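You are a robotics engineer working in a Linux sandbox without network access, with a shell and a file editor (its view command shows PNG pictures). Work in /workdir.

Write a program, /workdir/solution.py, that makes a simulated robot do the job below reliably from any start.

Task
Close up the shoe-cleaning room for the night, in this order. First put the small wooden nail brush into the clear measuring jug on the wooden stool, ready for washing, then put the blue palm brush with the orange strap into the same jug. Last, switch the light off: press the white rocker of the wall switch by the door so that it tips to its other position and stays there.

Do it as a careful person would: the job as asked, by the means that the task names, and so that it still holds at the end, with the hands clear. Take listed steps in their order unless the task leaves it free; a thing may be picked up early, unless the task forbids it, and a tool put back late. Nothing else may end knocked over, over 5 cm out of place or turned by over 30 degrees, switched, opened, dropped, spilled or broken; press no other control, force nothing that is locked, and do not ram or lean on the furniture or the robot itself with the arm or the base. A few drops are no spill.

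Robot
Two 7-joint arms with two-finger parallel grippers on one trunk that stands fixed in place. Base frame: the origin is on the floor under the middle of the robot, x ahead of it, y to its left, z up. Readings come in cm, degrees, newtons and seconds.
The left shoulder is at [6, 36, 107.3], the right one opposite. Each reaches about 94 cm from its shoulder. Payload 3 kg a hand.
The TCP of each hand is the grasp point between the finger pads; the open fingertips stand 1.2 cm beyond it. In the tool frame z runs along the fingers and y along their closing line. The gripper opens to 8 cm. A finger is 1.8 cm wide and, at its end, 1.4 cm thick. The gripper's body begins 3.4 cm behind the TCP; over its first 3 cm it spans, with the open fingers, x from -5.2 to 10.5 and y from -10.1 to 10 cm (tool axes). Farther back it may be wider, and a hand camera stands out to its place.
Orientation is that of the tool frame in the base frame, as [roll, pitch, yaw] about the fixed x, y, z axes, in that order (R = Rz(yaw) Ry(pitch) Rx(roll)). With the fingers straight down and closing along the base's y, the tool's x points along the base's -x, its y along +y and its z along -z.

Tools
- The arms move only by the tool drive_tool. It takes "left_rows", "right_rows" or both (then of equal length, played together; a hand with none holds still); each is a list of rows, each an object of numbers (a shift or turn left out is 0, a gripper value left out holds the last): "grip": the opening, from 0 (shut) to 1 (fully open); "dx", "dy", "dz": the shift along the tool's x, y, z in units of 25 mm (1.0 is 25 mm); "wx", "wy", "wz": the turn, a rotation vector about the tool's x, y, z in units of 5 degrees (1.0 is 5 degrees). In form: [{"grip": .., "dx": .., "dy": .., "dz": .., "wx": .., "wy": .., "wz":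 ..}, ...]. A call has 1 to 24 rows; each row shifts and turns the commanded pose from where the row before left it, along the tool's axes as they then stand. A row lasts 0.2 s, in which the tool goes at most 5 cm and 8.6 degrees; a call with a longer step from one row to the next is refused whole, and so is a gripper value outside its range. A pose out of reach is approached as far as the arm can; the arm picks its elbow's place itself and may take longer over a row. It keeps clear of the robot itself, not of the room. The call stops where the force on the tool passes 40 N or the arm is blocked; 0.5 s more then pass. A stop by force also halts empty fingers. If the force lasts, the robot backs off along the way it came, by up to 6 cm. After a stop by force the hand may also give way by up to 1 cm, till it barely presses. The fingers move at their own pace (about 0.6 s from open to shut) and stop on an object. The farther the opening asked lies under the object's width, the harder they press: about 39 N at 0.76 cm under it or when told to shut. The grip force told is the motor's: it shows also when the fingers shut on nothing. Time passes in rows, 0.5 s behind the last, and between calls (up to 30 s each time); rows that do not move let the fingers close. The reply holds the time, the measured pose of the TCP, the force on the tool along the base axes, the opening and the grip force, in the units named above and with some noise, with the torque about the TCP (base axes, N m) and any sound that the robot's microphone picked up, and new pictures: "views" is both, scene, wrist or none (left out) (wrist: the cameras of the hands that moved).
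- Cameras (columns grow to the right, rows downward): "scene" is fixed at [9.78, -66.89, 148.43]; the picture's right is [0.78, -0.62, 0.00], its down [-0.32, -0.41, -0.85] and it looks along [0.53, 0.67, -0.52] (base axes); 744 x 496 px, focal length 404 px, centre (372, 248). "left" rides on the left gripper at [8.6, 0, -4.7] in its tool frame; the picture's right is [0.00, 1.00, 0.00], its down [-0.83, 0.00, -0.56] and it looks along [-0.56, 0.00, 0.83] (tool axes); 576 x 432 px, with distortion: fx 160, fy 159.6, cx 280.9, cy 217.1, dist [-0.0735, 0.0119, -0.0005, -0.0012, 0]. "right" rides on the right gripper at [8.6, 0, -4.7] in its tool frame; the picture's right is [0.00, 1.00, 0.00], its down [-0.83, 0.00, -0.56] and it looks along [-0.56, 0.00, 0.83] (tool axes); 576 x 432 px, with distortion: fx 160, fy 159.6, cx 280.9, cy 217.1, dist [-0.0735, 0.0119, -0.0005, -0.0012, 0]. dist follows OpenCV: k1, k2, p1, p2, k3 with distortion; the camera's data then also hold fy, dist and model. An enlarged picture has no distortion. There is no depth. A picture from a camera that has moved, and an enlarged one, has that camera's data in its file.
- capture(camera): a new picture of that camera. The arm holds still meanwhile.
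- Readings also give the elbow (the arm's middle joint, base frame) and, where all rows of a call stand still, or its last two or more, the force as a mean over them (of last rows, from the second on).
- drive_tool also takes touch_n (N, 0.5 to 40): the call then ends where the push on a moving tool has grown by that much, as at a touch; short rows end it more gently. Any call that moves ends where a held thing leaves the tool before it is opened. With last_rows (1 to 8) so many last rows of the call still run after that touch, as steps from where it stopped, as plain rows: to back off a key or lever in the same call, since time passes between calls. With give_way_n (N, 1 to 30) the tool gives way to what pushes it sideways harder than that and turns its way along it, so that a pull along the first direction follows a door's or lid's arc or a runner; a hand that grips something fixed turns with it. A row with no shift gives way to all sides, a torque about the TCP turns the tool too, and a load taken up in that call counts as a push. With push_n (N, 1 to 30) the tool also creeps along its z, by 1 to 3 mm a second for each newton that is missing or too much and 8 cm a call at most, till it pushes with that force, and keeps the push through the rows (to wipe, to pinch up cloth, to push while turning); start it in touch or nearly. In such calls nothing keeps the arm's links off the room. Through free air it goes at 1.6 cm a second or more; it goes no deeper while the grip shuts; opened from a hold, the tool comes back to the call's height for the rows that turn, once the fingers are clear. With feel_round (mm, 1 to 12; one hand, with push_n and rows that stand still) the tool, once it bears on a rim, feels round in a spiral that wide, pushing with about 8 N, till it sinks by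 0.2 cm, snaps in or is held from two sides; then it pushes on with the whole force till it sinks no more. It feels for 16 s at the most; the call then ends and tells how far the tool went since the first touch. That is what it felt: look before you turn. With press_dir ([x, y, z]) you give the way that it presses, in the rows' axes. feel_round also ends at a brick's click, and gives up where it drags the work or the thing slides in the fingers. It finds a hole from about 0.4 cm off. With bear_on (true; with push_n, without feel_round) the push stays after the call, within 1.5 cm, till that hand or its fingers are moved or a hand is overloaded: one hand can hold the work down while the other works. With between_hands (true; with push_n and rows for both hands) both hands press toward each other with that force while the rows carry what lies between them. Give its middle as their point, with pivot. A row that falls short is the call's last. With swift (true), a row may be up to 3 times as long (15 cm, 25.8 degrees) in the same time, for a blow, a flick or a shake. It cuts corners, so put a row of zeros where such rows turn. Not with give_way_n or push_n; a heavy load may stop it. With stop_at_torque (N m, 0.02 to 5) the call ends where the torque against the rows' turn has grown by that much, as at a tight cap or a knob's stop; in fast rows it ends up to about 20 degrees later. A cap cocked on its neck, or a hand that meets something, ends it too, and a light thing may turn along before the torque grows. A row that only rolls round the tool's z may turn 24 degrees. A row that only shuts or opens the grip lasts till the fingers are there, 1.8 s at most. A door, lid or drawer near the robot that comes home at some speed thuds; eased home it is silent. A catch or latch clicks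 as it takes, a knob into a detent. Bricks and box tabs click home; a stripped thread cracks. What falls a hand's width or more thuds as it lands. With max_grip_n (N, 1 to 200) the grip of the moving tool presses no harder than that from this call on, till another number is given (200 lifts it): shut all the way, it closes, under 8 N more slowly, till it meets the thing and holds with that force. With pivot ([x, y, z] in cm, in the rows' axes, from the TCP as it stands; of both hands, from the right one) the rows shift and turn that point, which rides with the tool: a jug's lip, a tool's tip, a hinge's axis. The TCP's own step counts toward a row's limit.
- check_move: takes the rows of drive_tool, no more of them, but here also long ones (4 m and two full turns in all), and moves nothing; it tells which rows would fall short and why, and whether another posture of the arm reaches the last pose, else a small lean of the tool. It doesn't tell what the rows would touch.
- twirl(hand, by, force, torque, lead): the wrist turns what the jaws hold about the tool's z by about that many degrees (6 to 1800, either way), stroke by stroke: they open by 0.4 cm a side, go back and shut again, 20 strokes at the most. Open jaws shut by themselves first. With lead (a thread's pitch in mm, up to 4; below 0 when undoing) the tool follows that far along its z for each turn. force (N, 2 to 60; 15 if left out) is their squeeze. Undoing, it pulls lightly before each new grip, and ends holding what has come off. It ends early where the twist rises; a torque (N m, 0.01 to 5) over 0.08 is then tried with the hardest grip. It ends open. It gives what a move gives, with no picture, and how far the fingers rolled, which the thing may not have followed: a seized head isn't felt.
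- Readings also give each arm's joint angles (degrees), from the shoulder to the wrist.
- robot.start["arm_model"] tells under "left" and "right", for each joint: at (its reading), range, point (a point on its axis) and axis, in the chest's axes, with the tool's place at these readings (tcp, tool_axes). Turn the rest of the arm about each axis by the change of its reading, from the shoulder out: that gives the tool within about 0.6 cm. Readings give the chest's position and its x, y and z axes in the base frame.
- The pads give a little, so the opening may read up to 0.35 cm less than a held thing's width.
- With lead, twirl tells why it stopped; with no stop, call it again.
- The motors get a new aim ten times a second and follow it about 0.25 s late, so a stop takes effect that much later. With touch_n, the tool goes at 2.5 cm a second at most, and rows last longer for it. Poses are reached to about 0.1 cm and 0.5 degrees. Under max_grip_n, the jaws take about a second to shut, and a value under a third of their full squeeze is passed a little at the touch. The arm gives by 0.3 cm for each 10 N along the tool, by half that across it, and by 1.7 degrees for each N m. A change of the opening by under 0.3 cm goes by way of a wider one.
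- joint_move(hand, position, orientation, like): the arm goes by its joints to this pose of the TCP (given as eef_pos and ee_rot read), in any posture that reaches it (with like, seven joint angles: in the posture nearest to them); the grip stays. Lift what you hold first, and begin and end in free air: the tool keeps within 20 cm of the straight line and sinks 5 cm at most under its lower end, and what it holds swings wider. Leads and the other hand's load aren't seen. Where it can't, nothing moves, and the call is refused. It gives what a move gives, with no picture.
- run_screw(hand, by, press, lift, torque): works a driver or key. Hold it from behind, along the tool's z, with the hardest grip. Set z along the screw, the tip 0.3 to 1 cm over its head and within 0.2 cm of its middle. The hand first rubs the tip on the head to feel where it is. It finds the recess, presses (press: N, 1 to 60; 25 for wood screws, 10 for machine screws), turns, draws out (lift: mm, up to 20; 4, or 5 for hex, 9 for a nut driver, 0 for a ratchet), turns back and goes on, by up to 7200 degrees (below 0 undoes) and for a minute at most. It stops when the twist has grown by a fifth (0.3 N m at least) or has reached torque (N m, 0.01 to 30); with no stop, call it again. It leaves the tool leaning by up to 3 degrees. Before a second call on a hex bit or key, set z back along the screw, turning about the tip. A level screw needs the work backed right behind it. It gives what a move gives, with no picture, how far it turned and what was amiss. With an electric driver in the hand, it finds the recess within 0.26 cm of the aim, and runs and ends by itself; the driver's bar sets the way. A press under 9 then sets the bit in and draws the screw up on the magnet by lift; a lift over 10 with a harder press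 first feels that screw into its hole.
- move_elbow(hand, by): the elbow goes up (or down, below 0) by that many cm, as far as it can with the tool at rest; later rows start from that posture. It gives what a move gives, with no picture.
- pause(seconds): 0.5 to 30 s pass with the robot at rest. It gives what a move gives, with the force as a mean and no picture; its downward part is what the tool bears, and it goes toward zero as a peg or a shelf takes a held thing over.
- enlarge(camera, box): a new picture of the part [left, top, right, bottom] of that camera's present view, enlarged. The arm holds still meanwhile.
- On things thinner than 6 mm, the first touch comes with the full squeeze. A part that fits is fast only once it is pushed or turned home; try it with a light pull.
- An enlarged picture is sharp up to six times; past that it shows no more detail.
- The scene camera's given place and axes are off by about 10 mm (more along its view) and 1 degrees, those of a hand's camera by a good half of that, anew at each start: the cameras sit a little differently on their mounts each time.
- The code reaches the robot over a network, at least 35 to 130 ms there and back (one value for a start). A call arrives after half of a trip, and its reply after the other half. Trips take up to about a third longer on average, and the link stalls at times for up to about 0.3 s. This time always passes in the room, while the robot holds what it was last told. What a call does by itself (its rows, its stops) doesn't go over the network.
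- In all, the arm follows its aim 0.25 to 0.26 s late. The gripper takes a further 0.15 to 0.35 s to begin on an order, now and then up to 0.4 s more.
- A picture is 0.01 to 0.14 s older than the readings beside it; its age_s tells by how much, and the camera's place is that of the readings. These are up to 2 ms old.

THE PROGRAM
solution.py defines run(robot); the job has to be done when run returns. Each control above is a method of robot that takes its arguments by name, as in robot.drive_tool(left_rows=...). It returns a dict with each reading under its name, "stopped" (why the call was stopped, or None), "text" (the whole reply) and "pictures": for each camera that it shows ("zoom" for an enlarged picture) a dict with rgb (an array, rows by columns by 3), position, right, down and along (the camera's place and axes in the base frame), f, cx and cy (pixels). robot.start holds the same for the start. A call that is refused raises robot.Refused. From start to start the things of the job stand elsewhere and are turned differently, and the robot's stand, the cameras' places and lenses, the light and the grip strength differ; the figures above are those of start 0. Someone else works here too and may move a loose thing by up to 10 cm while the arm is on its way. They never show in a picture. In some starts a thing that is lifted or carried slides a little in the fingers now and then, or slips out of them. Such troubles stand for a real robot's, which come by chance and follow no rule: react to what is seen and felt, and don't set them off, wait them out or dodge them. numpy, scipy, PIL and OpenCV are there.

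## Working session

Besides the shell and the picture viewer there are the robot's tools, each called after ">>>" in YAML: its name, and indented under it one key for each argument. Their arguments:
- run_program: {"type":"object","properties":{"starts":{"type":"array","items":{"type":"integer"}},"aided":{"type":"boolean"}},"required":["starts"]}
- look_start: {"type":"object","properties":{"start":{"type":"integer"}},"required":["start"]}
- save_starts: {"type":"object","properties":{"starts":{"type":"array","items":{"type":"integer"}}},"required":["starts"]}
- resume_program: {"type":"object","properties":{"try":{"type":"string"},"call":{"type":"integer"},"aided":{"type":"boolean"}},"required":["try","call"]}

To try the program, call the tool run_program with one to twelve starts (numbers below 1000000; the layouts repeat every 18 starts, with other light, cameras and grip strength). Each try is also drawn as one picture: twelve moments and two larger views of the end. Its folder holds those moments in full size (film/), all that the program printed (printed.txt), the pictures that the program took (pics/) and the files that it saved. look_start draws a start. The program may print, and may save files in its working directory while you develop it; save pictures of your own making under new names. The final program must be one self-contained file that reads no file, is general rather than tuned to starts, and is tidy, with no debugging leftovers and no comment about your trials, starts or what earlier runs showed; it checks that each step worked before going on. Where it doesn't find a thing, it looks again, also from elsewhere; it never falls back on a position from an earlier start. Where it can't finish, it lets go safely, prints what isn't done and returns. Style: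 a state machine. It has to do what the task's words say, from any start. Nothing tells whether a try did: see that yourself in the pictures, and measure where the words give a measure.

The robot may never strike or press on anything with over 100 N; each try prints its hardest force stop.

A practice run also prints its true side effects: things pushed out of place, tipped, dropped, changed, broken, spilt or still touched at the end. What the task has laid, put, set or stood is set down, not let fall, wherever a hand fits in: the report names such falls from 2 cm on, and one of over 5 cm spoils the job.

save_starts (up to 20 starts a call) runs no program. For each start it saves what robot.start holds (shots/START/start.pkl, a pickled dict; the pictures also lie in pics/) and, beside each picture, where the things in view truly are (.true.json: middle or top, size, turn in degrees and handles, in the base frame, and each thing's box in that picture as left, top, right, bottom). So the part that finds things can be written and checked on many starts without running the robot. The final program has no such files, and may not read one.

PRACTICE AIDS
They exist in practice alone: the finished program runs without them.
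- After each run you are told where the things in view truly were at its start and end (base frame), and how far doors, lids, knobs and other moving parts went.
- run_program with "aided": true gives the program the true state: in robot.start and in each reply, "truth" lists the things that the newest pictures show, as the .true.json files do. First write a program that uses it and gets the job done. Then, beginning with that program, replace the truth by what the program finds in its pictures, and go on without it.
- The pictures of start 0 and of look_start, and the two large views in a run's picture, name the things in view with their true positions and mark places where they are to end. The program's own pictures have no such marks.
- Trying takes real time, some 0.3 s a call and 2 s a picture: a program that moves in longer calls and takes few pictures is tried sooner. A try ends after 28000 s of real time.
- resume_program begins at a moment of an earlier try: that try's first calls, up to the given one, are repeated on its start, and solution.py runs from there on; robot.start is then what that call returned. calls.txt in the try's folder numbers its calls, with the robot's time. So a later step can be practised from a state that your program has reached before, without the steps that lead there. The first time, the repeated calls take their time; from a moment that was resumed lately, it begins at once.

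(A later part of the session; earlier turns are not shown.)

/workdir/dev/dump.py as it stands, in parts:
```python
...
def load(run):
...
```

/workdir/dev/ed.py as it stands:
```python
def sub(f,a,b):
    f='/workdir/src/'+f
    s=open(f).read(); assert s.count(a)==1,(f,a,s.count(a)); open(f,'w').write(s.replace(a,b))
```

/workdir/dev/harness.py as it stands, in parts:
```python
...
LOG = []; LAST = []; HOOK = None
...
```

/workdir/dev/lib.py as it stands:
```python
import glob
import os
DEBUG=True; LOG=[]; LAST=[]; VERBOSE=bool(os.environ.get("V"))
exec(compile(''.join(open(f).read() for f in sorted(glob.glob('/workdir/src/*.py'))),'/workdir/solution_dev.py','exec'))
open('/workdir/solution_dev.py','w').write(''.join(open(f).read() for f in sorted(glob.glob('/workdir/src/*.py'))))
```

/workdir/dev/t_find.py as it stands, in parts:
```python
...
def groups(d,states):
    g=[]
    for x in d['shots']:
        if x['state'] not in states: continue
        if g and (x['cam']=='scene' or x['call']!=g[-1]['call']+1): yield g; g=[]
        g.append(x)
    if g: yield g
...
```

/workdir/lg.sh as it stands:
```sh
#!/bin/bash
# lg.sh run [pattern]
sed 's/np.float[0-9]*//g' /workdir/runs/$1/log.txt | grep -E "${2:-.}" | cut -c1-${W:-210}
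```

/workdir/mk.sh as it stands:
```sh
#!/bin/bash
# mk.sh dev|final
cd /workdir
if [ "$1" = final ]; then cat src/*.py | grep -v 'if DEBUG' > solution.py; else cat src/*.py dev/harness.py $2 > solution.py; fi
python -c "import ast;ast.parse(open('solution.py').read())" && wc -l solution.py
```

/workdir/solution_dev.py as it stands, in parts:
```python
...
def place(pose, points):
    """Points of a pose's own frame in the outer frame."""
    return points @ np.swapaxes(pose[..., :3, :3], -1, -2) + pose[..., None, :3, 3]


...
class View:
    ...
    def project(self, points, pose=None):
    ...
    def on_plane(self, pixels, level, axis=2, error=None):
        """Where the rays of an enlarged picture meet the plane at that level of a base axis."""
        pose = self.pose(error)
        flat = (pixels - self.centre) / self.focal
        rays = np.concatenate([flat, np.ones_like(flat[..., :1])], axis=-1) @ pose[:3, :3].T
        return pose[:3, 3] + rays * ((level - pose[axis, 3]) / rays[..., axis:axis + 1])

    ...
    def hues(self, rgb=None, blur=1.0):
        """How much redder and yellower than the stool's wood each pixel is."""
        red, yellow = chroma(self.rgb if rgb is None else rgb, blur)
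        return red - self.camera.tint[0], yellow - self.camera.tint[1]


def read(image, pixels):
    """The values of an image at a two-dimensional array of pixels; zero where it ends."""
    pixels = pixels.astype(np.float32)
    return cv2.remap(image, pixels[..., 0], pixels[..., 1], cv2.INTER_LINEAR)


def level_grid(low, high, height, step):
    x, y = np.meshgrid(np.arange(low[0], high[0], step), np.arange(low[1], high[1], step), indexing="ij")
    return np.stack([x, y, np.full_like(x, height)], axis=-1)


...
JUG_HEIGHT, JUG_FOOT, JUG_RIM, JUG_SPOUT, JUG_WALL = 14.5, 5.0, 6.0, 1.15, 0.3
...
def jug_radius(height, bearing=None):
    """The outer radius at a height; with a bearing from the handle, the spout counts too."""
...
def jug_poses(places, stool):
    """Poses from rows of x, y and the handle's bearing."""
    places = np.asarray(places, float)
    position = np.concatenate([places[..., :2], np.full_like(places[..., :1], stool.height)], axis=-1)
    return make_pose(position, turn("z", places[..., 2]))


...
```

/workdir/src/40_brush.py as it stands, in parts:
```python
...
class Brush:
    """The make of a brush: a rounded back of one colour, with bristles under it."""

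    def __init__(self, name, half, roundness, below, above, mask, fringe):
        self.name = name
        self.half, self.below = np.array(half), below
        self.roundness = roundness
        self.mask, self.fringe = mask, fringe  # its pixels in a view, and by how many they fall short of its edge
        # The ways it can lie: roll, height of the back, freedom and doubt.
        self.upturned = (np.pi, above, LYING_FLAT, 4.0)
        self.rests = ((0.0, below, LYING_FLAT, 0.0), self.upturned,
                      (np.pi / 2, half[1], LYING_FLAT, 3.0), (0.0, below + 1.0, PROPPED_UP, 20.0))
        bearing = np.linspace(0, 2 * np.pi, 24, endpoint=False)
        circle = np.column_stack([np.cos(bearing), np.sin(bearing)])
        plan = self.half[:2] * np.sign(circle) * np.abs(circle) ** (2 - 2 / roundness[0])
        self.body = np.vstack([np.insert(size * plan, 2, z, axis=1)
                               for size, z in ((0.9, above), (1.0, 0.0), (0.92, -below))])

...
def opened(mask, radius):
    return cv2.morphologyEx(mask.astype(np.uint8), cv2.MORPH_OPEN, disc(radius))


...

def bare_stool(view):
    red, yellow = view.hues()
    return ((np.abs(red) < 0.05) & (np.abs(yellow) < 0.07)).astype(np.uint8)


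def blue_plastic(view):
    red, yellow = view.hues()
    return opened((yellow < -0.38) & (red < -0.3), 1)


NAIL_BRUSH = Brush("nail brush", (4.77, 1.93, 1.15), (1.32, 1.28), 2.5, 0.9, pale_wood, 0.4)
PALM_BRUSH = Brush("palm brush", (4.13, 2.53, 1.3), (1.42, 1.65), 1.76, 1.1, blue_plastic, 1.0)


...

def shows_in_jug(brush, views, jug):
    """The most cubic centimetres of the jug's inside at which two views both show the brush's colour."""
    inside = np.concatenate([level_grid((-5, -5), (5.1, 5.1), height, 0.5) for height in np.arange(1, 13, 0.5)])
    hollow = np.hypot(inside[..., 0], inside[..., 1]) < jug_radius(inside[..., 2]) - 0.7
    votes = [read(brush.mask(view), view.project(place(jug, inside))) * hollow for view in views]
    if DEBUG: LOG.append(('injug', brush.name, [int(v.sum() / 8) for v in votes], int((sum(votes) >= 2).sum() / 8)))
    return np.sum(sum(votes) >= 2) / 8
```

View /tmp/a.png

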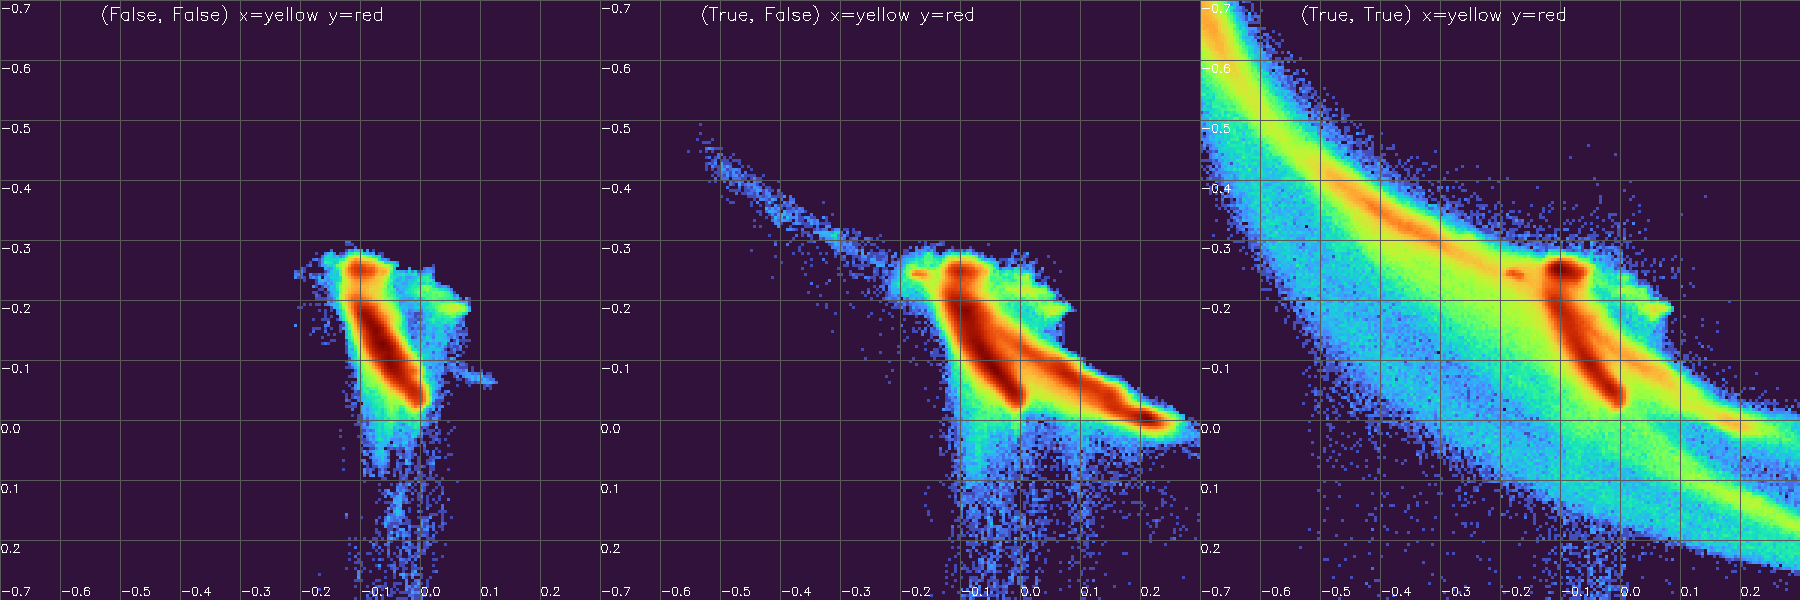

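```bash
cd /workdir/dev && cat > t_injug.py <<'E'
import pickle,numpy as np
D=pickle.load(open('/tmp/injug.pkl','rb'))
i=lambda s: s is not None and s[0]<4 and s[1]<63
M={'nail brush':{'old':lambda v:v['nail']>0,'new':lambda v:(v['yel']-0.7*v['red']>0.06)&(v['red']>-0.16)&(v['red']<0.06),'new2':lambda v:(v['yel']-0.7*v['red']>0.08)&(v['red']>-0.16)&(v['red']<0.06)},
   'blue palm brush':{'old':lambda v:v['palm']>0,'new':lambda v:v['yel']<-0.25,'new2':lambda v:v['yel']<-0.23}}
for n,ms in M.items():
  for name,m in ms.items():
    P=[];N=[]
    for e in D:
        s=e['st'][n]
        if s is None: continue
        if n=='nail brush' and i(e['st']['blue palm brush']) and i(s): continue
        votes=[m(v)&v['seen'] for v in e['V']]
        sc=int((sum(v.astype(int) for v in votes)>=2).sum()/8)
        (P if i(s) else N).append((sc,e['run'][:11],e['call'],e['state'][:5],s[2],float(s[0]),[int(v.sum()/8) for v in votes]))
    P.sort(); N.sort(reverse=True)
    print(n,name,len(P),len(N)); [print('   P',p) for p in P[:5]]; [print('   N',p) for p in N[:3]]
E
python t_injug.py
```

```text
nail brush old 99 72
   P (0, '011_start7', 137, 'check', 0, 0.4, [0, 0, 198])
   P (0, '011_start7', 141, 'take_', 0, 0.4, [0, 0, 118])
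   P (0, '013_start2', 189, 'take_', 80, 0.5, [0, 0, 84])
   P (0, '018_start43', 74, 'check', 0, 0.1, [0, 0, 228])
   P (0, '018_start43', 78, 'take_', 0, 0.1, [0, 0, 136])
   N (0, '021_start70', 61, 'take_', 0, 19.4, [0, 0, 0])
   N (0, '021_start70', 27, 'take_', 0, 28.3, [0, 0, 0])
   N (0, '021_start57', 63, 'take_', 77, 13.5, [0, 0, 0])
nail brush new 99 72
   P (128, '021_start57', 120, 'take_', 88, 0.6, [174, 193, 219])
   P (130, '013_start6', 455, 'take_', 0, 0.2, [13, 335, 325])
   P (132, '018_start37', 95, 'check', 80, 0.4, [213, 182, 194])
   P (138, '013_start6', 174, 'take_', 0, 0.2, [23, 350, 327])
   P (139, '013_start6', 139, 'take_', 0, 0.2, [27, 347, 324])
   N (3, '013_start5', 84, 'take_', 0, 10.3, [17, 3, 0])
   N (2, '013_start5', 61, 'take_', 0, 8.6, [34, 2, 0])
   N (1, '018_start39', 27, 'take_', 0, 38.3, [32, 0, 11])
nail brush new2 99 72
   P (86, '013_start6', 455, 'take_', 0, 0.2, [1, 297, 262])
   P (101, '013_start6', 174, 'take_', 0, 0.2, [13, 312, 271])
   P (105, '013_start6', 139, 'take_', 0, 0.2, [14, 309, 279])
   P (105, '021_start57', 120, 'take_', 88, 0.6, [165, 165, 191])
   P (112, '013_start6', 465, 'take_', 0, 0.2, [4, 340, 257])
   N (1, '013_start5', 84, 'take_', 0, 10.3, [14, 1, 0])
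   N (1, '013_start5', 61, 'take_', 0, 8.6, [27, 1, 0])
   N (0, '021_start70', 61, 'take_', 0, 19.4, [0, 0, 0])
blue palm brush old 77 171
   P (0, '013_start2', 262, 'take_', 79, 2.6, [6, 0, 36])
   P (0, '021_start57', 230, 'take_', 180, 0.5, [1, 0, 0])
   P (0, '021_start57', 240, 'take_', 180, 0.5, [0, 0, 0])
   P (0, '021_start57', 244, 'take_', 180, 0.5, [0, 0, 0])
   P (0, '021_start57', 249, 'take_', 180, 0.5, [0, 0, 0])
   N (0, '021_start70', 169, 'take_', 180, 11.2, [0, 0, 0])
   N (0, '021_start70', 146, 'take_', 180, 10.1, [0, 0, 0])
   N (0, '021_start70', 111, 'take_', 0, 27.3, [0, 0, 0])
blue palm brush new 77 171
   P (2, '021_start57', 244, 'take_', 180, 0.5, [47, 0, 7])
   P (6, '021_start57', 240, 'take_', 180, 0.5, [49, 6, 11])
   P (6, '021_start70', 233, 'take_', 180, 0.7, [43, 5, 20])
   P (13, '021_start57', 249, 'take_', 180, 0.5, [47, 26, 0])
   P (13, '021_start70', 229, 'take_', 180, 0.7, [43, 15, 22])
   N (0, '021_start70', 169, 'take_', 180, 11.2, [0, 0, 0])
   N (0, '021_start70', 146, 'take_', 180, 10.1, [0, 0, 0])
   N (0, '021_start70', 111, 'take_', 0, 27.3, [0, 0, 0])
blue palm brush new2 77 171
   P (4, '021_start57', 244, 'take_', 180, 0.5, [53, 5, 11])
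   P (11, '021_start70', 233, 'take_', 180, 0.7, [50, 16, 28])
   P (15, '021_start57', 240, 'take_', 180, 0.5, [54, 27, 15])
   P (21, '021_start57', 253, 'take_', 180, 0.5, [51, 40, 0])
   P (22, '021_start57', 249, 'take_', 180, 0.5, [52, 41, 2])
   N (0, '021_start70', 169, 'take_', 180, 11.2, [0, 0, 0])
   N (0, '021_start70', 146, 'take_', 180, 10.1, [0, 0, 0])
   N (0, '021_start70', 111, 'take_', 0, 27.3, [0, 0, 0])
```

```bash
cd /workdir/dev && python - <<'E'
from ed import sub
sub('40_brush.py','''    def __init__(self, name, half, roundness, below, above, mask, fringe):''','''    def __init__(self, name, half, roundness, below, above, mask, fringe, washed_mask):''')
sub('40_brush.py','''fall short of its edge
''','''fall short of its edge
        self.washed_mask = washed_mask  # its pixels where it is seen through the jug's wall
''')
sub('40_brush.py','''def bare_stool(view):
    red, yellow = view.hues()
    return ((np.abs(red) < 0.05) & (np.abs(yellow) < 0.07)).astype(np.uint8)


def blue_plastic(view):
    red, yellow = view.hues()
    return opened((yellow < -0.38) & (red < -0.3), 1)


NAIL_BRUSH = Brush("nail brush", (4.77, 1.93, 1.15), (1.32, 1.28), 2.5, 0.9, pale_wood, 0.4)
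PALM_BRUSH = Brush("palm brush", (4.13, 2.53, 1.3), (1.42, 1.65), 1.76, 1.1, blue_plastic, 1.0)
''','''def washed_wood(view):
    red, yellow = view.hues()
    return ((yellow - 0.7 * red > 0.07) & (red > -0.16) & (red < 0.06)).astype(np.uint8)


def blue_plastic(view):
    red, yellow = view.hues()
    return opened((yellow < -0.38) & (red < -0.3), 1)


def washed_blue(view):
    _, yellow = view.hues()
    return (yellow < -0.235).astype(np.uint8)


def bare_stool(view):
    red, yellow = view.hues()
    return ((np.abs(red) < 0.05) & (np.abs(yellow) < 0.07)).astype(np.uint8)


NAIL_BRUSH = Brush("nail brush", (4.77, 1.93, 1.15), (1.32, 1.28), 2.5, 0.9, pale_wood, 0.4, washed_wood)
PALM_BRUSH = Brush("palm brush", (4.13, 2.53, 1.3), (1.42, 1.65), 1.76, 1.1, blue_plastic, 1.0, washed_blue)
''')
s=open('/workdir/src/40_brush.py').read()
i=s.index('def shows_in_jug')
s=s[:i]+'''def shows_in_jug(brush, views, jug):
    """The cubic centimetres of the jug's inside at which two views show the brush's colour.

    One of the two must show it against the jug's own bottom, so that nothing behind the jug counts.
    """
    inside = np.concatenate([level_grid((-5, -5), (5.1, 5.1), height, 0.5) for height in np.arange(1.5, 13, 0.5)])
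    hollow = np.hypot(inside[..., 0], inside[..., 1]) < jug_radius(inside[..., 2]) - 0.7
    votes, over_bottom = 0, False
    for view in views:
        pixels = view.project(place(jug, inside))
        shown = hollow & (read(brush.washed_mask(view), pixels) > 0)
        behind = view.on_plane(pixels, jug[2, 3])
        votes += shown
        over_bottom |= shown & (np.linalg.norm(behind - jug[:3, 3], axis=-1) < JUG_FOOT + 1.0)
    if DEBUG: LOG.append(('injug', brush.name, int((votes >= 2).sum() / 8), int(((votes >= 2) & over_bottom).sum() / 8)))
    return np.sum((votes >= 2) & over_bottom) / 8


'''
open('/workdir/src/40_brush.py','w').write(s)
E
cat > t_injug2.py <<'E'
import dump,lib,glob,pickle,numpy as np,cv2
from lib import *
from t_find import groups
N={NAIL_BRUSH:'nail brush',PALM_BRUSH:'blue palm brush'}
R={}
for f in sorted(glob.glob('/workdir/runs/*/dump.pkl')):
    r=f.split('/')[-2]
    if r<'010' or r=='020_start57': continue
    d=dump.load(r); seen=set()
    for g in groups(d,('take_stock','check_jug')):
        T={}
        for x in g: T.update(x['T'])
        if 'measuring jug' not in T or len(g)<2: continue
        key=str([(T.get(n) or {}).get('centre') for n in N.values()])+str([x['view'].told[:3,3].round(-1) for x in g])
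        if key in seen: continue
        seen.add(key)
        j=T['measuring jug']; a=np.radians(j['yaw']); c=j['centre'][:2]-1.5*np.array([np.cos(a),np.sin(a)])
        jug=jug_poses([*c,a],d['S'])
        ins={b:(N[b] in T and np.linalg.norm(T[N[b]]['centre'][:2]-c)<4 and T[N[b]]['centre'][2]<63) for b in N}
        for b in N:
            if N[b] not in T: continue
            k=(b.name,bool(ins[b]),bool(b is NAIL_BRUSH and ins[PALM_BRUSH]))
            shows_in_jug(b,[x['view'] for x in g],jug)
            R.setdefault(k,[]).append((LOG[-1][3],LOG[-1][2],r,g[0]['call'],g[0]['state'],T[N[b]].get('tilt')))
for k,v in R.items():
    v.sort(reverse=not k[1]); print(k,len(v)); [print('   ',x) for x in v[:14 if k==('palm brush',True,False) else 4]]
E
python t_injug2.py
```

```text
('nail brush', False, False) 72
    (0, 2, '013_start5', 84, 'take_stock', 0)
    (0, 2, '013_start5', 61, 'take_stock', 0)
    (0, 0, '021_start70', 61, 'take_stock', 0)
    (0, 0, '021_start70', 27, 'take_stock', 0)
('palm brush', False, False) 171
    (0, 0, '021_start70', 169, 'take_stock', 180)
    (0, 0, '021_start70', 146, 'take_stock', 180)
    (0, 0, '021_start70', 111, 'take_stock', 0)
    (0, 0, '021_start70', 107, 'check_jug', 0)
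('nail brush', True, False) 99
    (102, 102, '013_start6', 455, 'take_stock', 0)
    (103, 108, '021_start57', 120, 'take_stock', 88)
    (114, 114, '013_start6', 174, 'take_stock', 0)
    (115, 115, '018_start37', 95, 'check_jug', 80)
('nail brush', True, True) 77
    (0, 0, '019_start48', 247, 'check_jug', 0)
    (0, 0, '019_start50', 160, 'take_stock', 0)
    (0, 0, '020_start55', 197, 'take_stock', 81)
    (0, 0, '020_start64', 224, 'check_jug', 90)
('palm brush', True, False) 77
    (3, 3, '021_start57', 244, 'take_stock', 180)
    (10, 10, '021_start70', 233, 'take_stock', 180)
    (13, 13, '021_start57', 240, 'take_stock', 180)
    (18, 18, '021_start70', 229, 'take_stock', 180)
    (19, 19, '021_start57', 249, 'take_stock', 180)
    (19, 19, '021_start57', 253, 'take_stock', 180)
    (23, 23, '021_start70', 215, 'check_jug', 180)
    (25, 25, '021_start70', 238, 'take_stock', 180)
    (26, 26, '021_start70', 219, 'take_stock', 180)
    (26, 26, '021_start70', 242, 'take_stock', 180)
    (28, 28, '021_start57', 230, 'take_stock', 180)
    (30, 30, '021_start57', 226, 'check_jug', 180)
    (64, 69, '019_start47', 127, 'take_stock', 79)
    (67, 72, '019_start47', 123, 'check_jug', 79)
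```

```bash
cd /workdir && W=190 ./lg.sh 021_start57 'cpu|jug \[[ 0-9]|EXP|!|brush \[' | sed -n 1,75p | grep -v injug | cut -c1-170
```

```text
[24s c17] survey cpu 3.1 right [41.89, -29.83, 112.12] [-180.0, 0.0, -179.9] w 8.01 q [ 17 -35  -6 144  -4  70  13] aimerr [-0.11  0.17  0.12]
[35s c25] locate_switch cpu 0.6 right [66.82, -33.16, 125.39] [180.0, 45.0, -179.7] w 8.01 q [ -6 -13   8 124   0  24   3] aimerr [ 0.07 -0.16  0.14]
[39s c35] take_stock cpu 1.0 right [41.99, -29.83, 112.14] [-180.0, 0.1, -179.9] w 8.01 q [ -4 -36  12 144   7  71   3] aimerr [-0.01  0.17  0.14]
[39s c35]      jug [72.94 -1.44] err [ 0.05 -0.03] 0.9 tilt 0
[39s c35]      nail brush [ 46.69 -29.17  52.56] up 1.0 err [0.09 0.03] 0.9 true z 51.7 0
[39s c35]      palm brush [53.22 -2.08 51.78] up 1.0 err [0.02 0.02] -0.3 true z 51.4 0
[46s c39] approach cpu 0.8 right [46.77, -29.12, 68.69] [-179.9, 0.0, -97.1] w 6.68 q [  5  36  -1 144 -26  -1 -52] aimerr [ 0.08  0.05 -0.01]
[46s c39]      jug [72.94 -1.44] err [ 0.05 -0.03] 0.9 tilt 0
[46s c39]      nail brush [ 46.69 -29.17  52.56] up 1.0 err [0.09 0.03] 0.9 true z 51.7 0
[46s c39]      palm brush [53.22 -2.08 51.78] up 1.0 err [0.02 0.02] -0.3 true z 51.4 0
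[59s c53] close_in cpu 3.1 right [46.66, -29.16, 52.54] [-180.0, -0.1, -97.9] w 6.68 q [ 11  66  -5 124 -24 -12 -50] aimerr [0.03 0.08 0.24]
[59s c53]      jug [72.99 -1.39] err [0.1  0.02] 0.2 tilt 0
[59s c53]      nail brush [ 46.63 -29.24  52.4 ] up 1.0 err [ 0.03 -0.04] 0.0 true z 51.7 0
[59s c53]      palm brush [53.22 -2.08 51.78] up 1.0 err [0.02 0.02] -0.3 true z 51.4 0
[62s c55] pick_up cpu 0.2 right [46.68, -29.3, 55.49] [-180.0, -0.1, -98.0] w 3.58 q [ 10  61  -5 129 -25 -11 -50] aimerr [ 0.05 -0.06  0.19]
[62s c55]      jug [72.99 -1.39] err [0.1  0.02] 0.2 tilt 0
[62s c55]      palm brush [53.22 -2.08 51.78] up 1.0 err [0.02 0.02] -0.3 true z 51.4 0
[62s c56] EXP drop nail brush [62.49  9.04 67.5 ] 14.800018955679 0.6560082614375203 -0.022362740095490552
[72s c59]    ! drive_tool None thud {'right': ([62.42, 9.07, 71.03], 4.26)}
[83s c71] take_stock cpu 1.1 right [42.03, -29.8, 112.24] [-179.9, 0.1, -179.8] w 4.26 q [-17 -38  22 144  14  72  -3] aimerr [0.03 0.2  0.24]
[83s c71]      jug [72.99 -1.39] err [0.1  0.02] -0.5 tilt 0
[83s c71]      nail brush [63.33  7.31 52.02] up 0.01 err [ 0.33 -0.49] 0.6 true z 51.7 77
[83s c71]      palm brush [53.21 -2.1  51.77] up 1.0 err [0.01 0.  ] -0.5 true z 51.4 0
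[92s c75] approach cpu 0.8 right [60.59, 6.83, 69.31] [-180.0, 29.9, -163.4] w 6.28 q [ 44  59 -12  93 -67   1  90] aimerr [0.1  0.05 0.27]
[92s c75]      jug [72.99 -1.39] err [0.1  0.02] -0.5 tilt 0
[92s c75]      nail brush [63.33  7.31 52.02] up 0.01 err [ 0.33 -0.49] 0.6 true z 51.7 77
[92s c75]      palm brush [53.21 -2.1  51.77] up 1.0 err [0.01 0.  ] -0.5 true z 51.4 0
[104s c89] close_in cpu 2.9 right [60.54, 6.77, 52.2] [-180.0, 29.9, -163.3] w 6.28 q [ 44  89 -15  65 -62   0  93] aimerr [0.01 0.06 0.16]
[104s c89]      jug [73.04 -1.49] err [ 0.15 -0.08] -0.5 tilt 0
[104s c89]      nail brush [63.36  7.23 51.85] up 0.05 err [ 0.36 -0.57] 0.5 true z 51.7 77
[104s c89]      palm brush [53.21 -2.1  51.77] up 1.0 err [0.01 0.  ] -0.5 true z 51.4 0
[107s c91] pick_up cpu 0.2 right [60.34, 6.81, 55.34] [-179.9, 29.9, -163.3] w 3.37 q [ 45  82 -16  72 -66  -1  97] aimerr [-0.19  0.1   0.3 ]
[107s c91]      jug [73.04 -1.49] err [ 0.15 -0.08] -0.5 tilt 0
[107s c91]      palm brush [53.21 -2.1  51.77] up 1.0 err [0.01 0.  ] -0.5 true z 51.4 0
[112s c93] carry cpu 0.1 right [70.83, -2.29, 72.96] [180.0, -0.3, -167.5] w 3.36 q [  9  65  25  73 -31  49  30] aimerr [-0.02  0.17  0.45]
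[112s c93]      jug [73.04 -1.49] err [ 0.15 -0.08] -0.5 tilt 0
[112s c93]      palm brush [53.21 -2.1  51.77] up 1.0 err [0.01 0.  ] -0.5 true z 51.4 0
[112s c99] take_aim cpu 1.0 right [70.83, -2.29, 72.96] [180.0, -0.3, -167.5] w 3.36 q [  9  65  25  73 -31  49  30] aimerr [-0.02  0.17  0.45]
[112s c99]      jug [72.89 -1.39] err [-0.    0.02] -0.5 tilt 0
[112s c99]      palm brush [53.21 -2.1  51.77] up 1.0 err [0.01 0.  ] -0.5 true z 51.4 0
[122s c106] put_in cpu 0.6 right [71.01, -2.18, 70.49] [180.0, 0.2, -167.5] w 4.07 q [ 11  68  24  71 -30  47  29] aimerr [0.18 0.21 0.24]
[122s c106]      jug [73.09 -1.49] err [ 0.22 -0.23] -0.6 tilt 0
[122s c106]      palm brush [53.21 -2.1  51.77] up 1.0 err [0.01 0.  ] -0.5 true z 51.4 0
[124s c111] check_jug cpu 0.2 right [71.02, -2.05, 76.39] [180.0, 0.0, -167.5] w 7.99 q [  8  61  26  75 -30  50  30] aimerr [0.19 0.34 0.14]
[124s c111]      jug [73.09 -1.49] err [ 0.22 -0.23] -0.6 tilt 0
[124s c111]      palm brush [53.21 -2.1  51.77] up 1.0 err [0.01 0.  ] -0.5 true z 51.4 0
[133s c125] take_stock cpu 1.3 left [59.37, 5.59, 87.82] [179.9, -0.2, 129.9] w 7.98 q [ 25  26   4 113  -3  41 -18] aimerr [-0.13  0.09 -0.18]
[133s c125]      jug [72.94 -1.34] err [ 0.07 -0.08] -0.6 tilt 0
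[133s c125]      palm brush [53.21 -2.11 51.78] up 1.0 err [ 0.01 -0.01] 0.3 true z 51.4 0
[138s c133] approach cpu 0.7 left [53.12, -2.25, 68.95] [-179.9, 15.1, 113.2] w 7.98 q [ 24  50  12 116  -8   3 -28] aimerr [-0.09 -0.14  0.03]
[138s c133]      jug [72.94 -1.34] err [ 0.07 -0.08] -0.6 tilt 0
[138s c133]      palm brush [53.21 -2.11 51.78] up 1.0 err [ 0.01 -0.01] 0.3 true z 51.4 0
[151s c147] close_in cpu 3.0 left [53.08, -2.18, 51.9] [-179.9, 15.1, 113.2] w 7.98 q [ 27  78   9  93  -9  -2 -29] aimerr [-0.11 -0.07 -0.02]
[151s c147]      jug [72.94 -1.19] err [0.07 0.07] -1.4 tilt 0
[151s c147]      palm brush [53.19 -2.11 51.82] up 1.0 err [-0.01 -0.01] 0.1 true z 51.4 0
[154s c149] pick_up cpu 0.2 left [53.07, -2.09, 54.92] [-179.8, 15.1, 113.2] w 4.85 q [ 27  73   9  98  -9  -2 -29] aimerr [-0.12  0.02 -0.  ]
[154s c149]      jug [72.94 -1.19] err [0.07 0.07] -1.4 tilt 0
[154s c150] EXP drop palm brush [66.75 10.22 67.5 ] 12.977855440350098 -0.724821723621612 0.37618790617763753
[163s c153]    ! drive_tool None thud {'left': ([66.72, 10.25, 73.12], 5.54)}
[172s c165] take_stock cpu 1.1 left [41.95, 30.14, 112.01] [-180.0, 0.0, 179.9] w 5.54 q [ -1 -35   9 145   5  70   4] aimerr [-0.05  0.14  0.01]
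[172s c165]      jug [73.09 -1.44] err [ 0.21 -0.05] -1.7 tilt 0
[172s c165]      palm brush [66.66  2.91 51.15] up -1.0 err [0.06 0.11] -1.0 true z 51.4 180
[172s c165] approach cpu 0.6 left [41.95, 30.14, 112.01] [-180.0, 0.0, 179.9] w 5.54 q [ -1 -35   9 145   5  70   4] aimerr [-0.05  0.14  0.01]
[172s c165]      jug [73.09 -1.44] err [ 0.21 -0.05] -1.7 tilt 0
[172s c165]      palm brush [66.66  2.91 51.15] up -1.0 err [0.06 0.11] -1.0 true z 51.4 180
[199s c177] push_clear cpu 3.4 left [66.45, 6.48, 52.32] [-179.9, 30.1, 105.7] w 7.97 q [ -7  93  33  76 -24   8 -60] aimerr [-0.09  0.   -0.06]
[199s c177]      jug [72.99 -1.24] err [-1.66  0.55] 3.0 tilt 0
[199s c177]      palm brush [66.59  2.84 51.24] up -1.0 err [0.09 0.54] 55.4 true z 51.5 180
[207s c188] take_stock cpu 1.0 left [42.0, 30.05, 111.69] [-179.9, 0.1, 179.8] w 7.97 q [  0 -35   8 145   5  70   4] aimerr [ 0.    0.05 -0.31]
[207s c188]      jug [74.81 -1.75] err [0.16 0.04] 0.1 tilt 0
```

```bash
cd /workdir && ./mk.sh dev /tmp/x.py
```

```text
1623 solution.py
```

>>> run_program:
  starts: [57,70,54,56,58,59,60,61]
  aided: true

```text
start 57: the program ran to its end; ended at 298 s after 293 calls; force stops 0; side effects: none; picture: runs/022_start57/film.png
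truly, at the start (base frame, cm): nail brush middle [46.6, -29.2, 51.7], turned -98.0 degrees; measuring jug middle [74.3, -0.9, 57.2], turned 20.0 degrees; blue palm brush middle [53.2, -2.1, 51.4], turned 113.0 degrees; light switch rocker middle [83.6, -20.0, 119.3], turned to 7.0 degrees (shut -7.0, open 7.0)
truly, at the end (base frame, cm): nail brush middle [73.1, -0.8, 52.1], turned -38.0 degrees; measuring jug middle [74.1, -0.9, 57.2], turned 19.0 degrees; blue palm brush middle [71.3, -3.7, 54.3], turned 15.0 degrees; light switch rocker middle [83.6, -20.0, 119.3], turned to -6.9 degrees (shut -7.0, open 7.0)
truly, parts that move: light switch rocker turns from -7 (shut) to 7 (open) degrees: 7 at the start, -6.9 to 7 on the way, -6.9 at the end
put_in: the nail brush did not go in: stopped in row 8 (right hand): the force on the tool changed by as much as was asked; the commanded pose now lies on the row's line, as far along as the tool got
put_in: the nail brush did not go in: stopped in row 8 (right hand): the force on the tool changed by as much as was asked; the commanded pose now lies on the row's line, as far along as the tool got
Done: both brushes are in the jug and the light is off.

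start 70: the program ran to its end; ended at 248 s after 253 calls; force stops 0; side effects: none; picture: runs/022_start70/film.png
truly, at the start (base frame, cm): nail brush middle [53.0, -17.5, 51.7], turned -89.0 degrees; measuring jug middle [69.7, 3.7, 57.2], turned -96.0 degrees; blue palm brush middle [43.1, 10.1, 51.4], turned 129.0 degrees; light switch rocker middle [83.6, -15.0, 119.3], turned to 7.0 degrees (shut -7.0, open 7.0)
truly, at the end (base frame, cm): nail brush middle [70.3, 5.1, 52.2], turned -106.0 degrees; measuring jug middle [69.7, 3.7, 57.2], turned -95.0 degrees; blue palm brush middle [69.0, 4.6, 56.4], turned 70.0 degrees; light switch rocker middle [83.6, -15.0, 119.3], turned to -6.9 degrees (shut -7.0, open 7.0)
truly, parts that move: light switch rocker turns from -7 (shut) to 7 (open) degrees: 7 at the start, -6.9 to 7 on the way, -6.9 at the end
Done: both brushes are in the jug and the light is off.

start 54: the program ran to its end; ended at 242 s after 233 calls; force stops 0; side effects: none; picture: runs/022_start54/film.png
truly, at the start (base frame, cm): nail brush middle [52.1, -20.2, 51.7], turned -80.0 degrees; measuring jug middle [66.4, -15.0, 57.2], turned -154.0 degrees; blue palm brush middle [71.6, 24.7, 51.4], turned -15.0 degrees; light switch rocker middle [83.6, -15.0, 119.3], turned to 7.0 degrees (shut -7.0, open 7.0)
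truly, at the end (base frame, cm): nail brush middle [65.7, -18.3, 53.0], turned -44.0 degrees; measuring jug middle [64.4, -19.1, 57.2], turned -151.0 degrees; blue palm brush middle [66.3, -18.4, 56.3], turned -42.0 degrees; light switch rocker middle [83.6, -15.0, 119.3], turned to -6.9 degrees (shut -7.0, open 7.0)
truly, parts that move: light switch rocker turns from -7 (shut) to 7 (open) degrees: 7 at the start, -6.9 to 7 on the way, -6.9 at the end
carry2: the left hand did not get there: stopped in row 12 (left hand): the held thing left the tool; the commanded pose is now the measured one
Done: both brushes are in the jug and the light is off.

start 56: the program ran to its end; ended at 292 s after 255 calls; force stops 0; side effects: none; picture: runs/022_start56/film.png
truly, at the start (base frame, cm): nail brush middle [37.6, 3.6, 51.7], turned 8.0 degrees; measuring jug middle [64.5, -4.3, 57.2], turned -89.0 degrees; blue palm brush middle [38.1, 15.4, 51.4], turned -12.0 degrees; light switch rocker middle [88.6, -15.0, 119.3], turned to 7.0 degrees (shut -7.0, open 7.0)
truly, at the end (base frame, cm): nail brush middle [65.7, -2.0, 52.6], turned -8.0 degrees; measuring jug middle [65.2, -3.9, 57.2], turned -104.0 degrees; blue palm brush middle [65.4, -1.1, 55.7], turned -146.0 degrees; light switch rocker middle [88.6, -15.0, 119.3], turned to -6.9 degrees (shut -7.0, open 7.0)
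truly, parts that move: light switch rocker turns from -7 (shut) to 7 (open) degrees: 7 at the start, -6.9 to 7 on the way, -6.9 at the end
Done: both brushes are in the jug and the light is off.

start 58: the program ran to its end; ended at 399 s after 350 calls; force stops 0; side effects: none; picture: runs/022_start58/film.png
truly, at the start (base frame, cm): nail brush middle [47.7, -22.0, 51.7], turned 10.0 degrees; measuring jug middle [57.1, 9.7, 57.2], turned 11.0 degrees; blue palm brush middle [32.5, 12.5, 51.4], turned -62.0 degrees; light switch rocker middle [88.6, -15.0, 119.3], turned to 7.0 degrees (shut -7.0, open 7.0)
truly, at the end (base frame, cm): nail brush middle [55.8, 9.2, 53.0], turned 84.0 degrees; measuring jug middle [57.2, 9.4, 57.2], turned 12.0 degrees; blue palm brush middle [55.9, 9.9, 56.1], turned -101.0 degrees; light switch rocker middle [88.6, -15.0, 119.3], turned to -6.9 degrees (shut -7.0, open 7.0)
truly, parts that move: light switch rocker turns from -7 (shut) to 7 (open) degrees: 7 at the start, -6.9 to 7 on the way, -6.9 at the end
close_in: the fingers did not get round the palm brush: None
close_in: the fingers did not get round the palm brush: None
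Done: both brushes are in the jug and the light is off.

start 59: the program ran to its end; ended at 154 s after 209 calls; force stops 0; side effects: none; picture: runs/022_start59/film.png
truly, at the start (base frame, cm): nail brush middle [42.5, -27.0, 51.7], turned -117.0 degrees; measuring jug middle [56.5, 2.1, 57.2], turned 143.0 degrees; blue palm brush middle [28.2, -1.7, 51.4], turned 8.0 degrees; light switch rocker middle [78.6, -20.0, 119.3], turned to 7.0 degrees (shut -7.0, open 7.0)
truly, at the end (base frame, cm): nail brush middle [51.2, 0.1, 51.7], turned -75.0 degrees; measuring jug middle [57.7, 2.3, 57.2], turned 142.0 degrees; blue palm brush middle [28.2, -1.7, 51.4], turned 8.0 degrees; light switch rocker middle [78.6, -20.0, 119.3], turned to 7.0 degrees (shut -7.0, open 7.0)
truly, parts that move: light switch rocker turns from -7 (shut) to 7 (open) degrees: 7 at the start, 7 to 7 on the way, 7 at the end
push_clear: there is no way to get at the nail brush
push_clear: there is no way to get at the nail brush
push_clear: there is no way to get at the nail brush
push_clear: there is no way to get at the nail brush
push_clear: there is no way to get at the nail brush
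push_clear: there is no way to get at the nail brush
push_clear: there is no way to get at the nail brush
push_clear: there is no way to get at the nail brush
push_clear: there is no way to get at the nail brush
push_clear: there is no way to get at the nail brush
push_clear: there is no way to get at the nail brush
push_clear: there is no way to get at the nail brush
push_clear: there is no way to get at the nail brush
push_clear: there is no way to get at the nail brush
push_clear: there is no way to get at the nail brush
Not done: the nail brush is not in the jug.
Not done: the palm brush is not in the jug.
Not done: the light is still on.

start 60: the program ran to its end; ended at 324 s after 307 calls; force stops 0; side effects: none; picture: runs/022_start60/film.png
truly, at the start (base frame, cm): nail brush middle [51.0, -9.4, 51.7], turned -29.0 degrees; measuring jug middle [35.4, 2.9, 57.2], turned 72.0 degrees; blue palm brush middle [60.9, 17.3, 51.4], turned 74.0 degrees; light switch rocker middle [78.6, -15.0, 119.3], turned to 7.0 degrees (shut -7.0, open 7.0)
truly, at the end (base frame, cm): nail brush middle [33.5, 2.0, 52.7], turned -100.0 degrees; measuring jug middle [34.2, 3.3, 57.2], turned 69.0 degrees; blue palm brush middle [33.7, 2.2, 55.8], turned 24.0 degrees; light switch rocker middle [78.6, -15.0, 119.3], turned to -6.9 degrees (shut -7.0, open 7.0)
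truly, parts that move: light switch rocker turns from -7 (shut) to 7 (open) degrees: 7 at the start, -6.9 to 7 on the way, -6.9 at the end
close_in: the fingers did not get round the nail brush: None
close_in: the nail brush is out of sight
carry2: the left hand did not get there: stopped in row 15 (left hand): the held thing left the tool; the commanded pose is now the measured one
Done: both brushes are in the jug and the light is off.

start 61: the program ran to its end; ended at 281 s after 257 calls; force stops 0; side effects: none; picture: runs/022_start61/film.png
truly, at the start (base frame, cm): nail brush middle [72.5, -19.9, 51.7], turned -147.0 degrees; measuring jug middle [74.2, 9.6, 57.2], turned 100.0 degrees; blue palm brush middle [77.5, 30.0, 51.4], turned 113.0 degrees; light switch rocker middle [83.6, -15.0, 119.3], turned to 7.0 degrees (shut -7.0, open 7.0)
truly, at the end (base frame, cm): nail brush middle [74.7, 7.7, 52.2], turned -160.0 degrees; measuring jug middle [74.3, 9.6, 57.2], turned 100.0 degrees; blue palm brush middle [75.2, 7.4, 56.6], turned 147.0 degrees; light switch rocker middle [83.6, -15.0, 119.3], turned to -6.9 degrees (shut -7.0, open 7.0)
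truly, parts that move: light switch rocker turns from -7 (shut) to 7 (open) degrees: 7 at the start, -6.9 to 7 on the way, -6.9 at the end
pick_up: the nail brush is not in the fingers
Done: both brushes are in the jug and the light is off.
```

```bash
cd /workdir; W=190 ./lg.sh 022_start59 'cpu|jug \[[ 0-9]|EXP|!|brush \[|check' | sed -n 14,44p | grep -v injug | cut -c1-210; echo; W=190 ./lg.sh 022_start57 'put_in|take_aim|carry|held|inhand|release|jug \[[ 0-9]|!' | sed -n 12,62p | cut -c1-190
```

```text
[58s c53]      jug [57.67  1.1 ] err [-0.03 -0.1 ] -1.1 tilt 0
[58s c53]      nail brush [ 42.53 -27.07  52.47] up 1.0 err [ 0.03 -0.07] 0.4 true z 51.7 0
[58s c53]      palm brush [28.2  -1.74 51.83] up 1.0 err [-0.   -0.04] -0.5 true z 51.4 0
[61s c55] pick_up cpu 0.2 right [42.52, -27.2, 55.36] [179.8, 0.0, -116.7] w 3.58 q [ 15  61  -2 135  -8 -16 -42] aimerr [-0.01 -0.13 -0.01]
[61s c55]      jug [57.67  1.1 ] err [-0.03 -0.1 ] -1.1 tilt 0
[61s c55]      palm brush [28.2  -1.74 51.83] up 1.0 err [-0.   -0.04] -0.5 true z 51.4 0
[61s c56] EXP drop nail brush [41.12 -0.32 67.51] 16.613020025790718 -0.6354252086513661 -0.03954048889987638
[67s c58]    ! drive_tool None thud {'right': ([41.15, -0.35, 70.8], 4.28)}
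[74s c69] take_stock cpu 1.3 right [42.09, -30.04, 111.95] [179.8, -0.2, -179.9] w 4.28 q [ 16 -35  -6 144  -3  70  12] aimerr [ 0.09 -0.04 -0.05]
[74s c69]      check right every row is in reach
[74s c69]      jug [58.87  1.35] err [-0.01 -0.03] -0.1 tilt 0
[74s c69]      nail brush [50.56 -0.13 51.97] up 0.03 err [-0.64 -0.23] 1.1 true z 51.7 77
[74s c69]      palm brush [28.2  -1.73 51.84] up 1.0 err [ 0.   -0.03] -0.4 true z 51.4 0
[74s c69] approach cpu 0.8 right [42.09, -30.04, 111.95] [179.8, -0.2, -179.9] w 4.28 q [ 16 -35  -6 144  -3  70  12] aimerr [ 0.09 -0.04 -0.05]
[74s c69]      jug [58.87  1.35] err [-0.01 -0.03] -0.1 tilt 0
[74s c69]      nail brush [50.56 -0.13 51.97] up 0.03 err [-0.64 -0.23] 1.1 true z 51.7 77
[74s c69]      palm brush [28.2  -1.73 51.84] up 1.0 err [ 0.   -0.03] -0.4 true z 51.4 0
[74s c69] push_clear cpu 2.3 right [42.09, -30.04, 111.95] [179.8, -0.2, -179.9] w 4.28 q [ 16 -35  -6 144  -3  70  12] aimerr [ 0.09 -0.04 -0.05]
[74s c69]      jug [58.87  1.35] err [-0.01 -0.03] -0.1 tilt 0
[74s c69]      nail brush [50.56 -0.13 51.97] up 0.03 err [-0.64 -0.23] 1.1 true z 51.7 77
[74s c69]      palm brush [28.2  -1.73 51.84] up 1.0 err [ 0.   -0.03] -0.4 true z 51.4 0
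[80s c70] recover cpu 0.0 right [42.07, -29.99, 111.98] [179.9, -0.2, -179.8] w 4.28 q [ 16 -35  -6 144  -3  70  12] aimerr [ 0.07  0.01 -0.02]
[80s c70]      jug [58.87  1.35] err [-0.01 -0.03] -0.1 tilt 0
[80s c70]      nail brush [50.56 -0.13 51.97] up 0.03 err [-0.64 -0.23] 1.1 true z 51.7 77
[80s c70]      palm brush [28.2  -1.73 51.84] up 1.0 err [ 0.   -0.03] -0.4 true z 51.4 0
[80s c79] take_stock cpu 1.2 right [42.07, -29.99, 111.98] [179.9, -0.2, -179.8] w 4.28 q [ 16 -35  -6 144  -3  70  12] aimerr [ 0.07  0.01 -0.02]
[80s c79]      jug [58.87  1.35] err [-0.01 -0.03] -0.1 tilt 0
[80s c79]      nail brush [50.53 -0.12 51.97] up 0.03 err [-0.67 -0.22] 0.9 true z 51.7 77
[80s c79]      palm brush [28.21 -1.73 51.86] up 1.0 err [ 0.01 -0.03] -0.6 true z 51.4 0
[80s c79] approach cpu 0.6 right [42.07, -29.99, 111.98] [179.9, -0.2, -179.8] w 4.28 q [ 16 -35  -6 144  -3  70  12] aimerr [ 0.07  0.01 -0.02]
[80s c79]      jug [58.87  1.35] err [-0.01 -0.03] -0.1 tilt 0

[92s c75]      jug [72.99 -1.39] err [0.1  0.02] -1.3 tilt 0
[105s c89]      jug [72.99 -1.49] err [ 0.1  -0.08] -0.6 tilt 0
[108s c91]        inhand [-2.12 -0.02  1.69] tilt 91 yaw 21.0 rot [179.9, 30.0, -157.9] w 3.36 g 25.1
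[108s c91]      jug [72.99 -1.49] err [ 0.1  -0.08] -0.6 tilt 0
[108s c91]      held [-2.4  0.2  1.6] pitch 28 at [62.5   8.68 55.12] true [62.4, 8.4, 54.9] 91
[113s c93]        inhand [-2.2  -0.01  1.79] tilt 90 yaw 12.0 rot [179.9, 0.0, -167.5] w 3.36 g 25.0
[113s c93] carry cpu 0.1 right [71.15, -2.77, 72.99] [179.9, 0.0, -167.5] w 3.36 q [ 10  64  24  74 -29  48  28] aimerr [0.07 0.12 0.54]
[113s c93]      release cost -1.1 [71.08 -2.89 66.51]
[113s c93]      jug [72.99 -1.49] err [ 0.1  -0.08] -0.6 tilt 0
[113s c93]      held [-2.4  0.2  1.6] pitch 28 at [73.45 -2.06 71.39] true [73.3, -2.3, 71.2] 90
[113s c99] take_aim cpu 1.0 right [71.15, -2.77, 72.99] [179.9, 0.0, -167.5] w 3.36 q [ 10  64  24  74 -29  48  28] aimerr [0.07 0.12 0.54]
[113s c99]      held nail brush 0.69 [1.41 0.51]
[113s c99]      jug [72.94 -1.39] err [0.05 0.02] 0.1 tilt 0
[113s c99]      held [-2.29  0.21  0.19] pitch 1 at [73.34 -2.07 72.8 ] true [73.2, -2.3, 71.2] 90
[117s c101]        inhand [-2.19 -0.06  1.67] tilt 90 yaw 12.0 rot [179.8, 20.0, -167.6] w 3.35 g 24.9
[117s c101] carry cpu 0.1 right [72.02, -2.31, 70.02] [179.8, 20.0, -167.6] w 3.35 q [ 16  63  12  84 -43  18  46] aimerr [ 0.2  -0.06  0.2 ]
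[117s c101]      release cost 2.3 [71.82 -2.25 65.26]
[117s c101]      jug [72.94 -1.39] err [0.05 0.02] 0.1 tilt 0
[117s c101]      held [-2.29  0.21  0.19] pitch 1 at [74.14 -1.63 70.62] true [74.6, -1.8, 69.2] 90
[117s c107] take_aim cpu 1.1 right [72.02, -2.31, 70.02] [179.8, 20.0, -167.6] w 3.35 q [ 16  63  12  84 -43  18  46] aimerr [ 0.2  -0.06  0.2 ]
[117s c107]      release cost 2.8 [71.91 -2.37 65.26]
[117s c107]      held nail brush 0.58 [0.11 0.03]
[117s c107]      jug [73.04 -1.49] err [ 0.15 -0.08] 0.1 tilt 0
[117s c107]      held [-2.31  0.26  0.29] pitch 2 at [74.19 -1.57 70.54] true [74.5, -1.8, 69.1] 90
[119s c108]        inhand [-2.18  0.    1.76] tilt 90 yaw 12.0 rot [179.8, 20.0, -167.6] w 3.35 g 24.7
[121s c109]    ! drive_tool stopped in row 8 (right hand): the force on the tool changed by as much as was asked; the commanded pose now lies on the row's line, as far along as the tool got 
[121s c109]        inhand [-2.22 -0.03  1.68] tilt 90 yaw 12.0 rot [179.8, 20.0, -167.6] w 3.35 g 24.6
[121s c109] put_in cpu 0.0 right [72.1, -2.25, 67.62] [179.8, 20.0, -167.6] w 3.35 q [ 16  67  10  80 -43  17  46] aimerr [0. 0. 0.]
[121s c109]      jug [73.04 -1.49] err [ 0.15 -0.08] 0.1 tilt 0
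[121s c109]      held [-2.31  0.26  0.29] pitch 2 at [74.27 -1.51 68.14] true [74.7, -1.7, 66.8] 90
[122s c110]        inhand [-2.2  -0.    1.67] tilt 90 yaw 12.0 rot [179.8, 20.0, -167.6] w 3.35 g 24.5
[122s c110]      jug [73.04 -1.49] err [ 0.15 -0.08] 0.1 tilt 0
[122s c110]      held [-2.31  0.26  0.29] pitch 2 at [74.29 -1.53 68.14] true [74.7, -1.7, 66.8] 90
[123s c112]        inhand [-2.18 -0.02  1.7 ] tilt 90 yaw 11.0 rot [-179.6, 19.8, -167.9] w 3.35 g 24.7
[123s c112] carry cpu 0.1 right [71.83, -2.52, 69.96] [-179.6, 19.8, -167.9] w 3.35 q [ 16  63  10  84 -43  18  47] aimerr [-0.08 -0.15  0.1 ]
[123s c112]      release cost 2.8 [71.91 -2.37 65.26]
[123s c112]      jug [73.04 -1.49] err [ 0.15 -0.08] 0.1 tilt 0
[123s c112]      held [-2.31  0.26  0.29] pitch 2 at [74.   -1.79 70.47] true [74.4, -2.0, 69.1] 90
[123s c118] take_aim cpu 0.9 right [71.83, -2.52, 69.96] [-179.6, 19.8, -167.9] w 3.35 q [ 16  63  10  84 -43  18  47] aimerr [-0.08 -0.15  0.1 ]
[123s c118]      release cost 3.3 [71.9  -2.41 65.26]
[123s c118]      held nail brush 0.58 [0.07 0.02]
[123s c118]      jug [73.04 -1.49] err [ 0.15 -0.08] 0.1 tilt 0
[123s c118]      held [-2.35  0.31  0.32] pitch 3 at [74.04 -1.73 70.45] true [74.4, -2.0, 69.1] 90
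[125s c119]        inhand [-2.2  -0.03  1.66] tilt 90 yaw 11.0 rot [-179.6, 19.8, -168.0] w 3.35 g 24.4
[128s c120]    ! drive_tool stopped in row 8 (right hand): the force on the tool changed by as much as was asked; the commanded pose now lies on the row's line, as far along as the tool got 
[128s c120]        inhand [-2.24 -0.04  1.65] tilt 90 yaw 12.0 rot [-179.7, 20.2, -168.0] w 3.35 g 24.4
[128s c120] put_in cpu 0.0 right [71.88, -2.51, 67.48] [-179.7, 20.2, -168.0] w 3.35 q [ 17  66   9  81 -43  17  47] aimerr [0. 0. 0.]
[128s c120]      jug [73.04 -1.49] err [ 0.15 -0.08] 0.1 tilt 0
[128s c120]      held [-2.35  0.31  0.32] pitch 3 at [74.09 -1.73 67.99] true [74.5, -2.0, 66.7] 90
[128s c121]        inhand [-2.2  -0.03  1.64] tilt 90 yaw 12.0 rot [-179.7, 20.2, -168.0] w 3.35 g 25.0
[128s c121]      jug [73.04 -1.49] err [ 0.15 -0.08] 0.1 tilt 0
```

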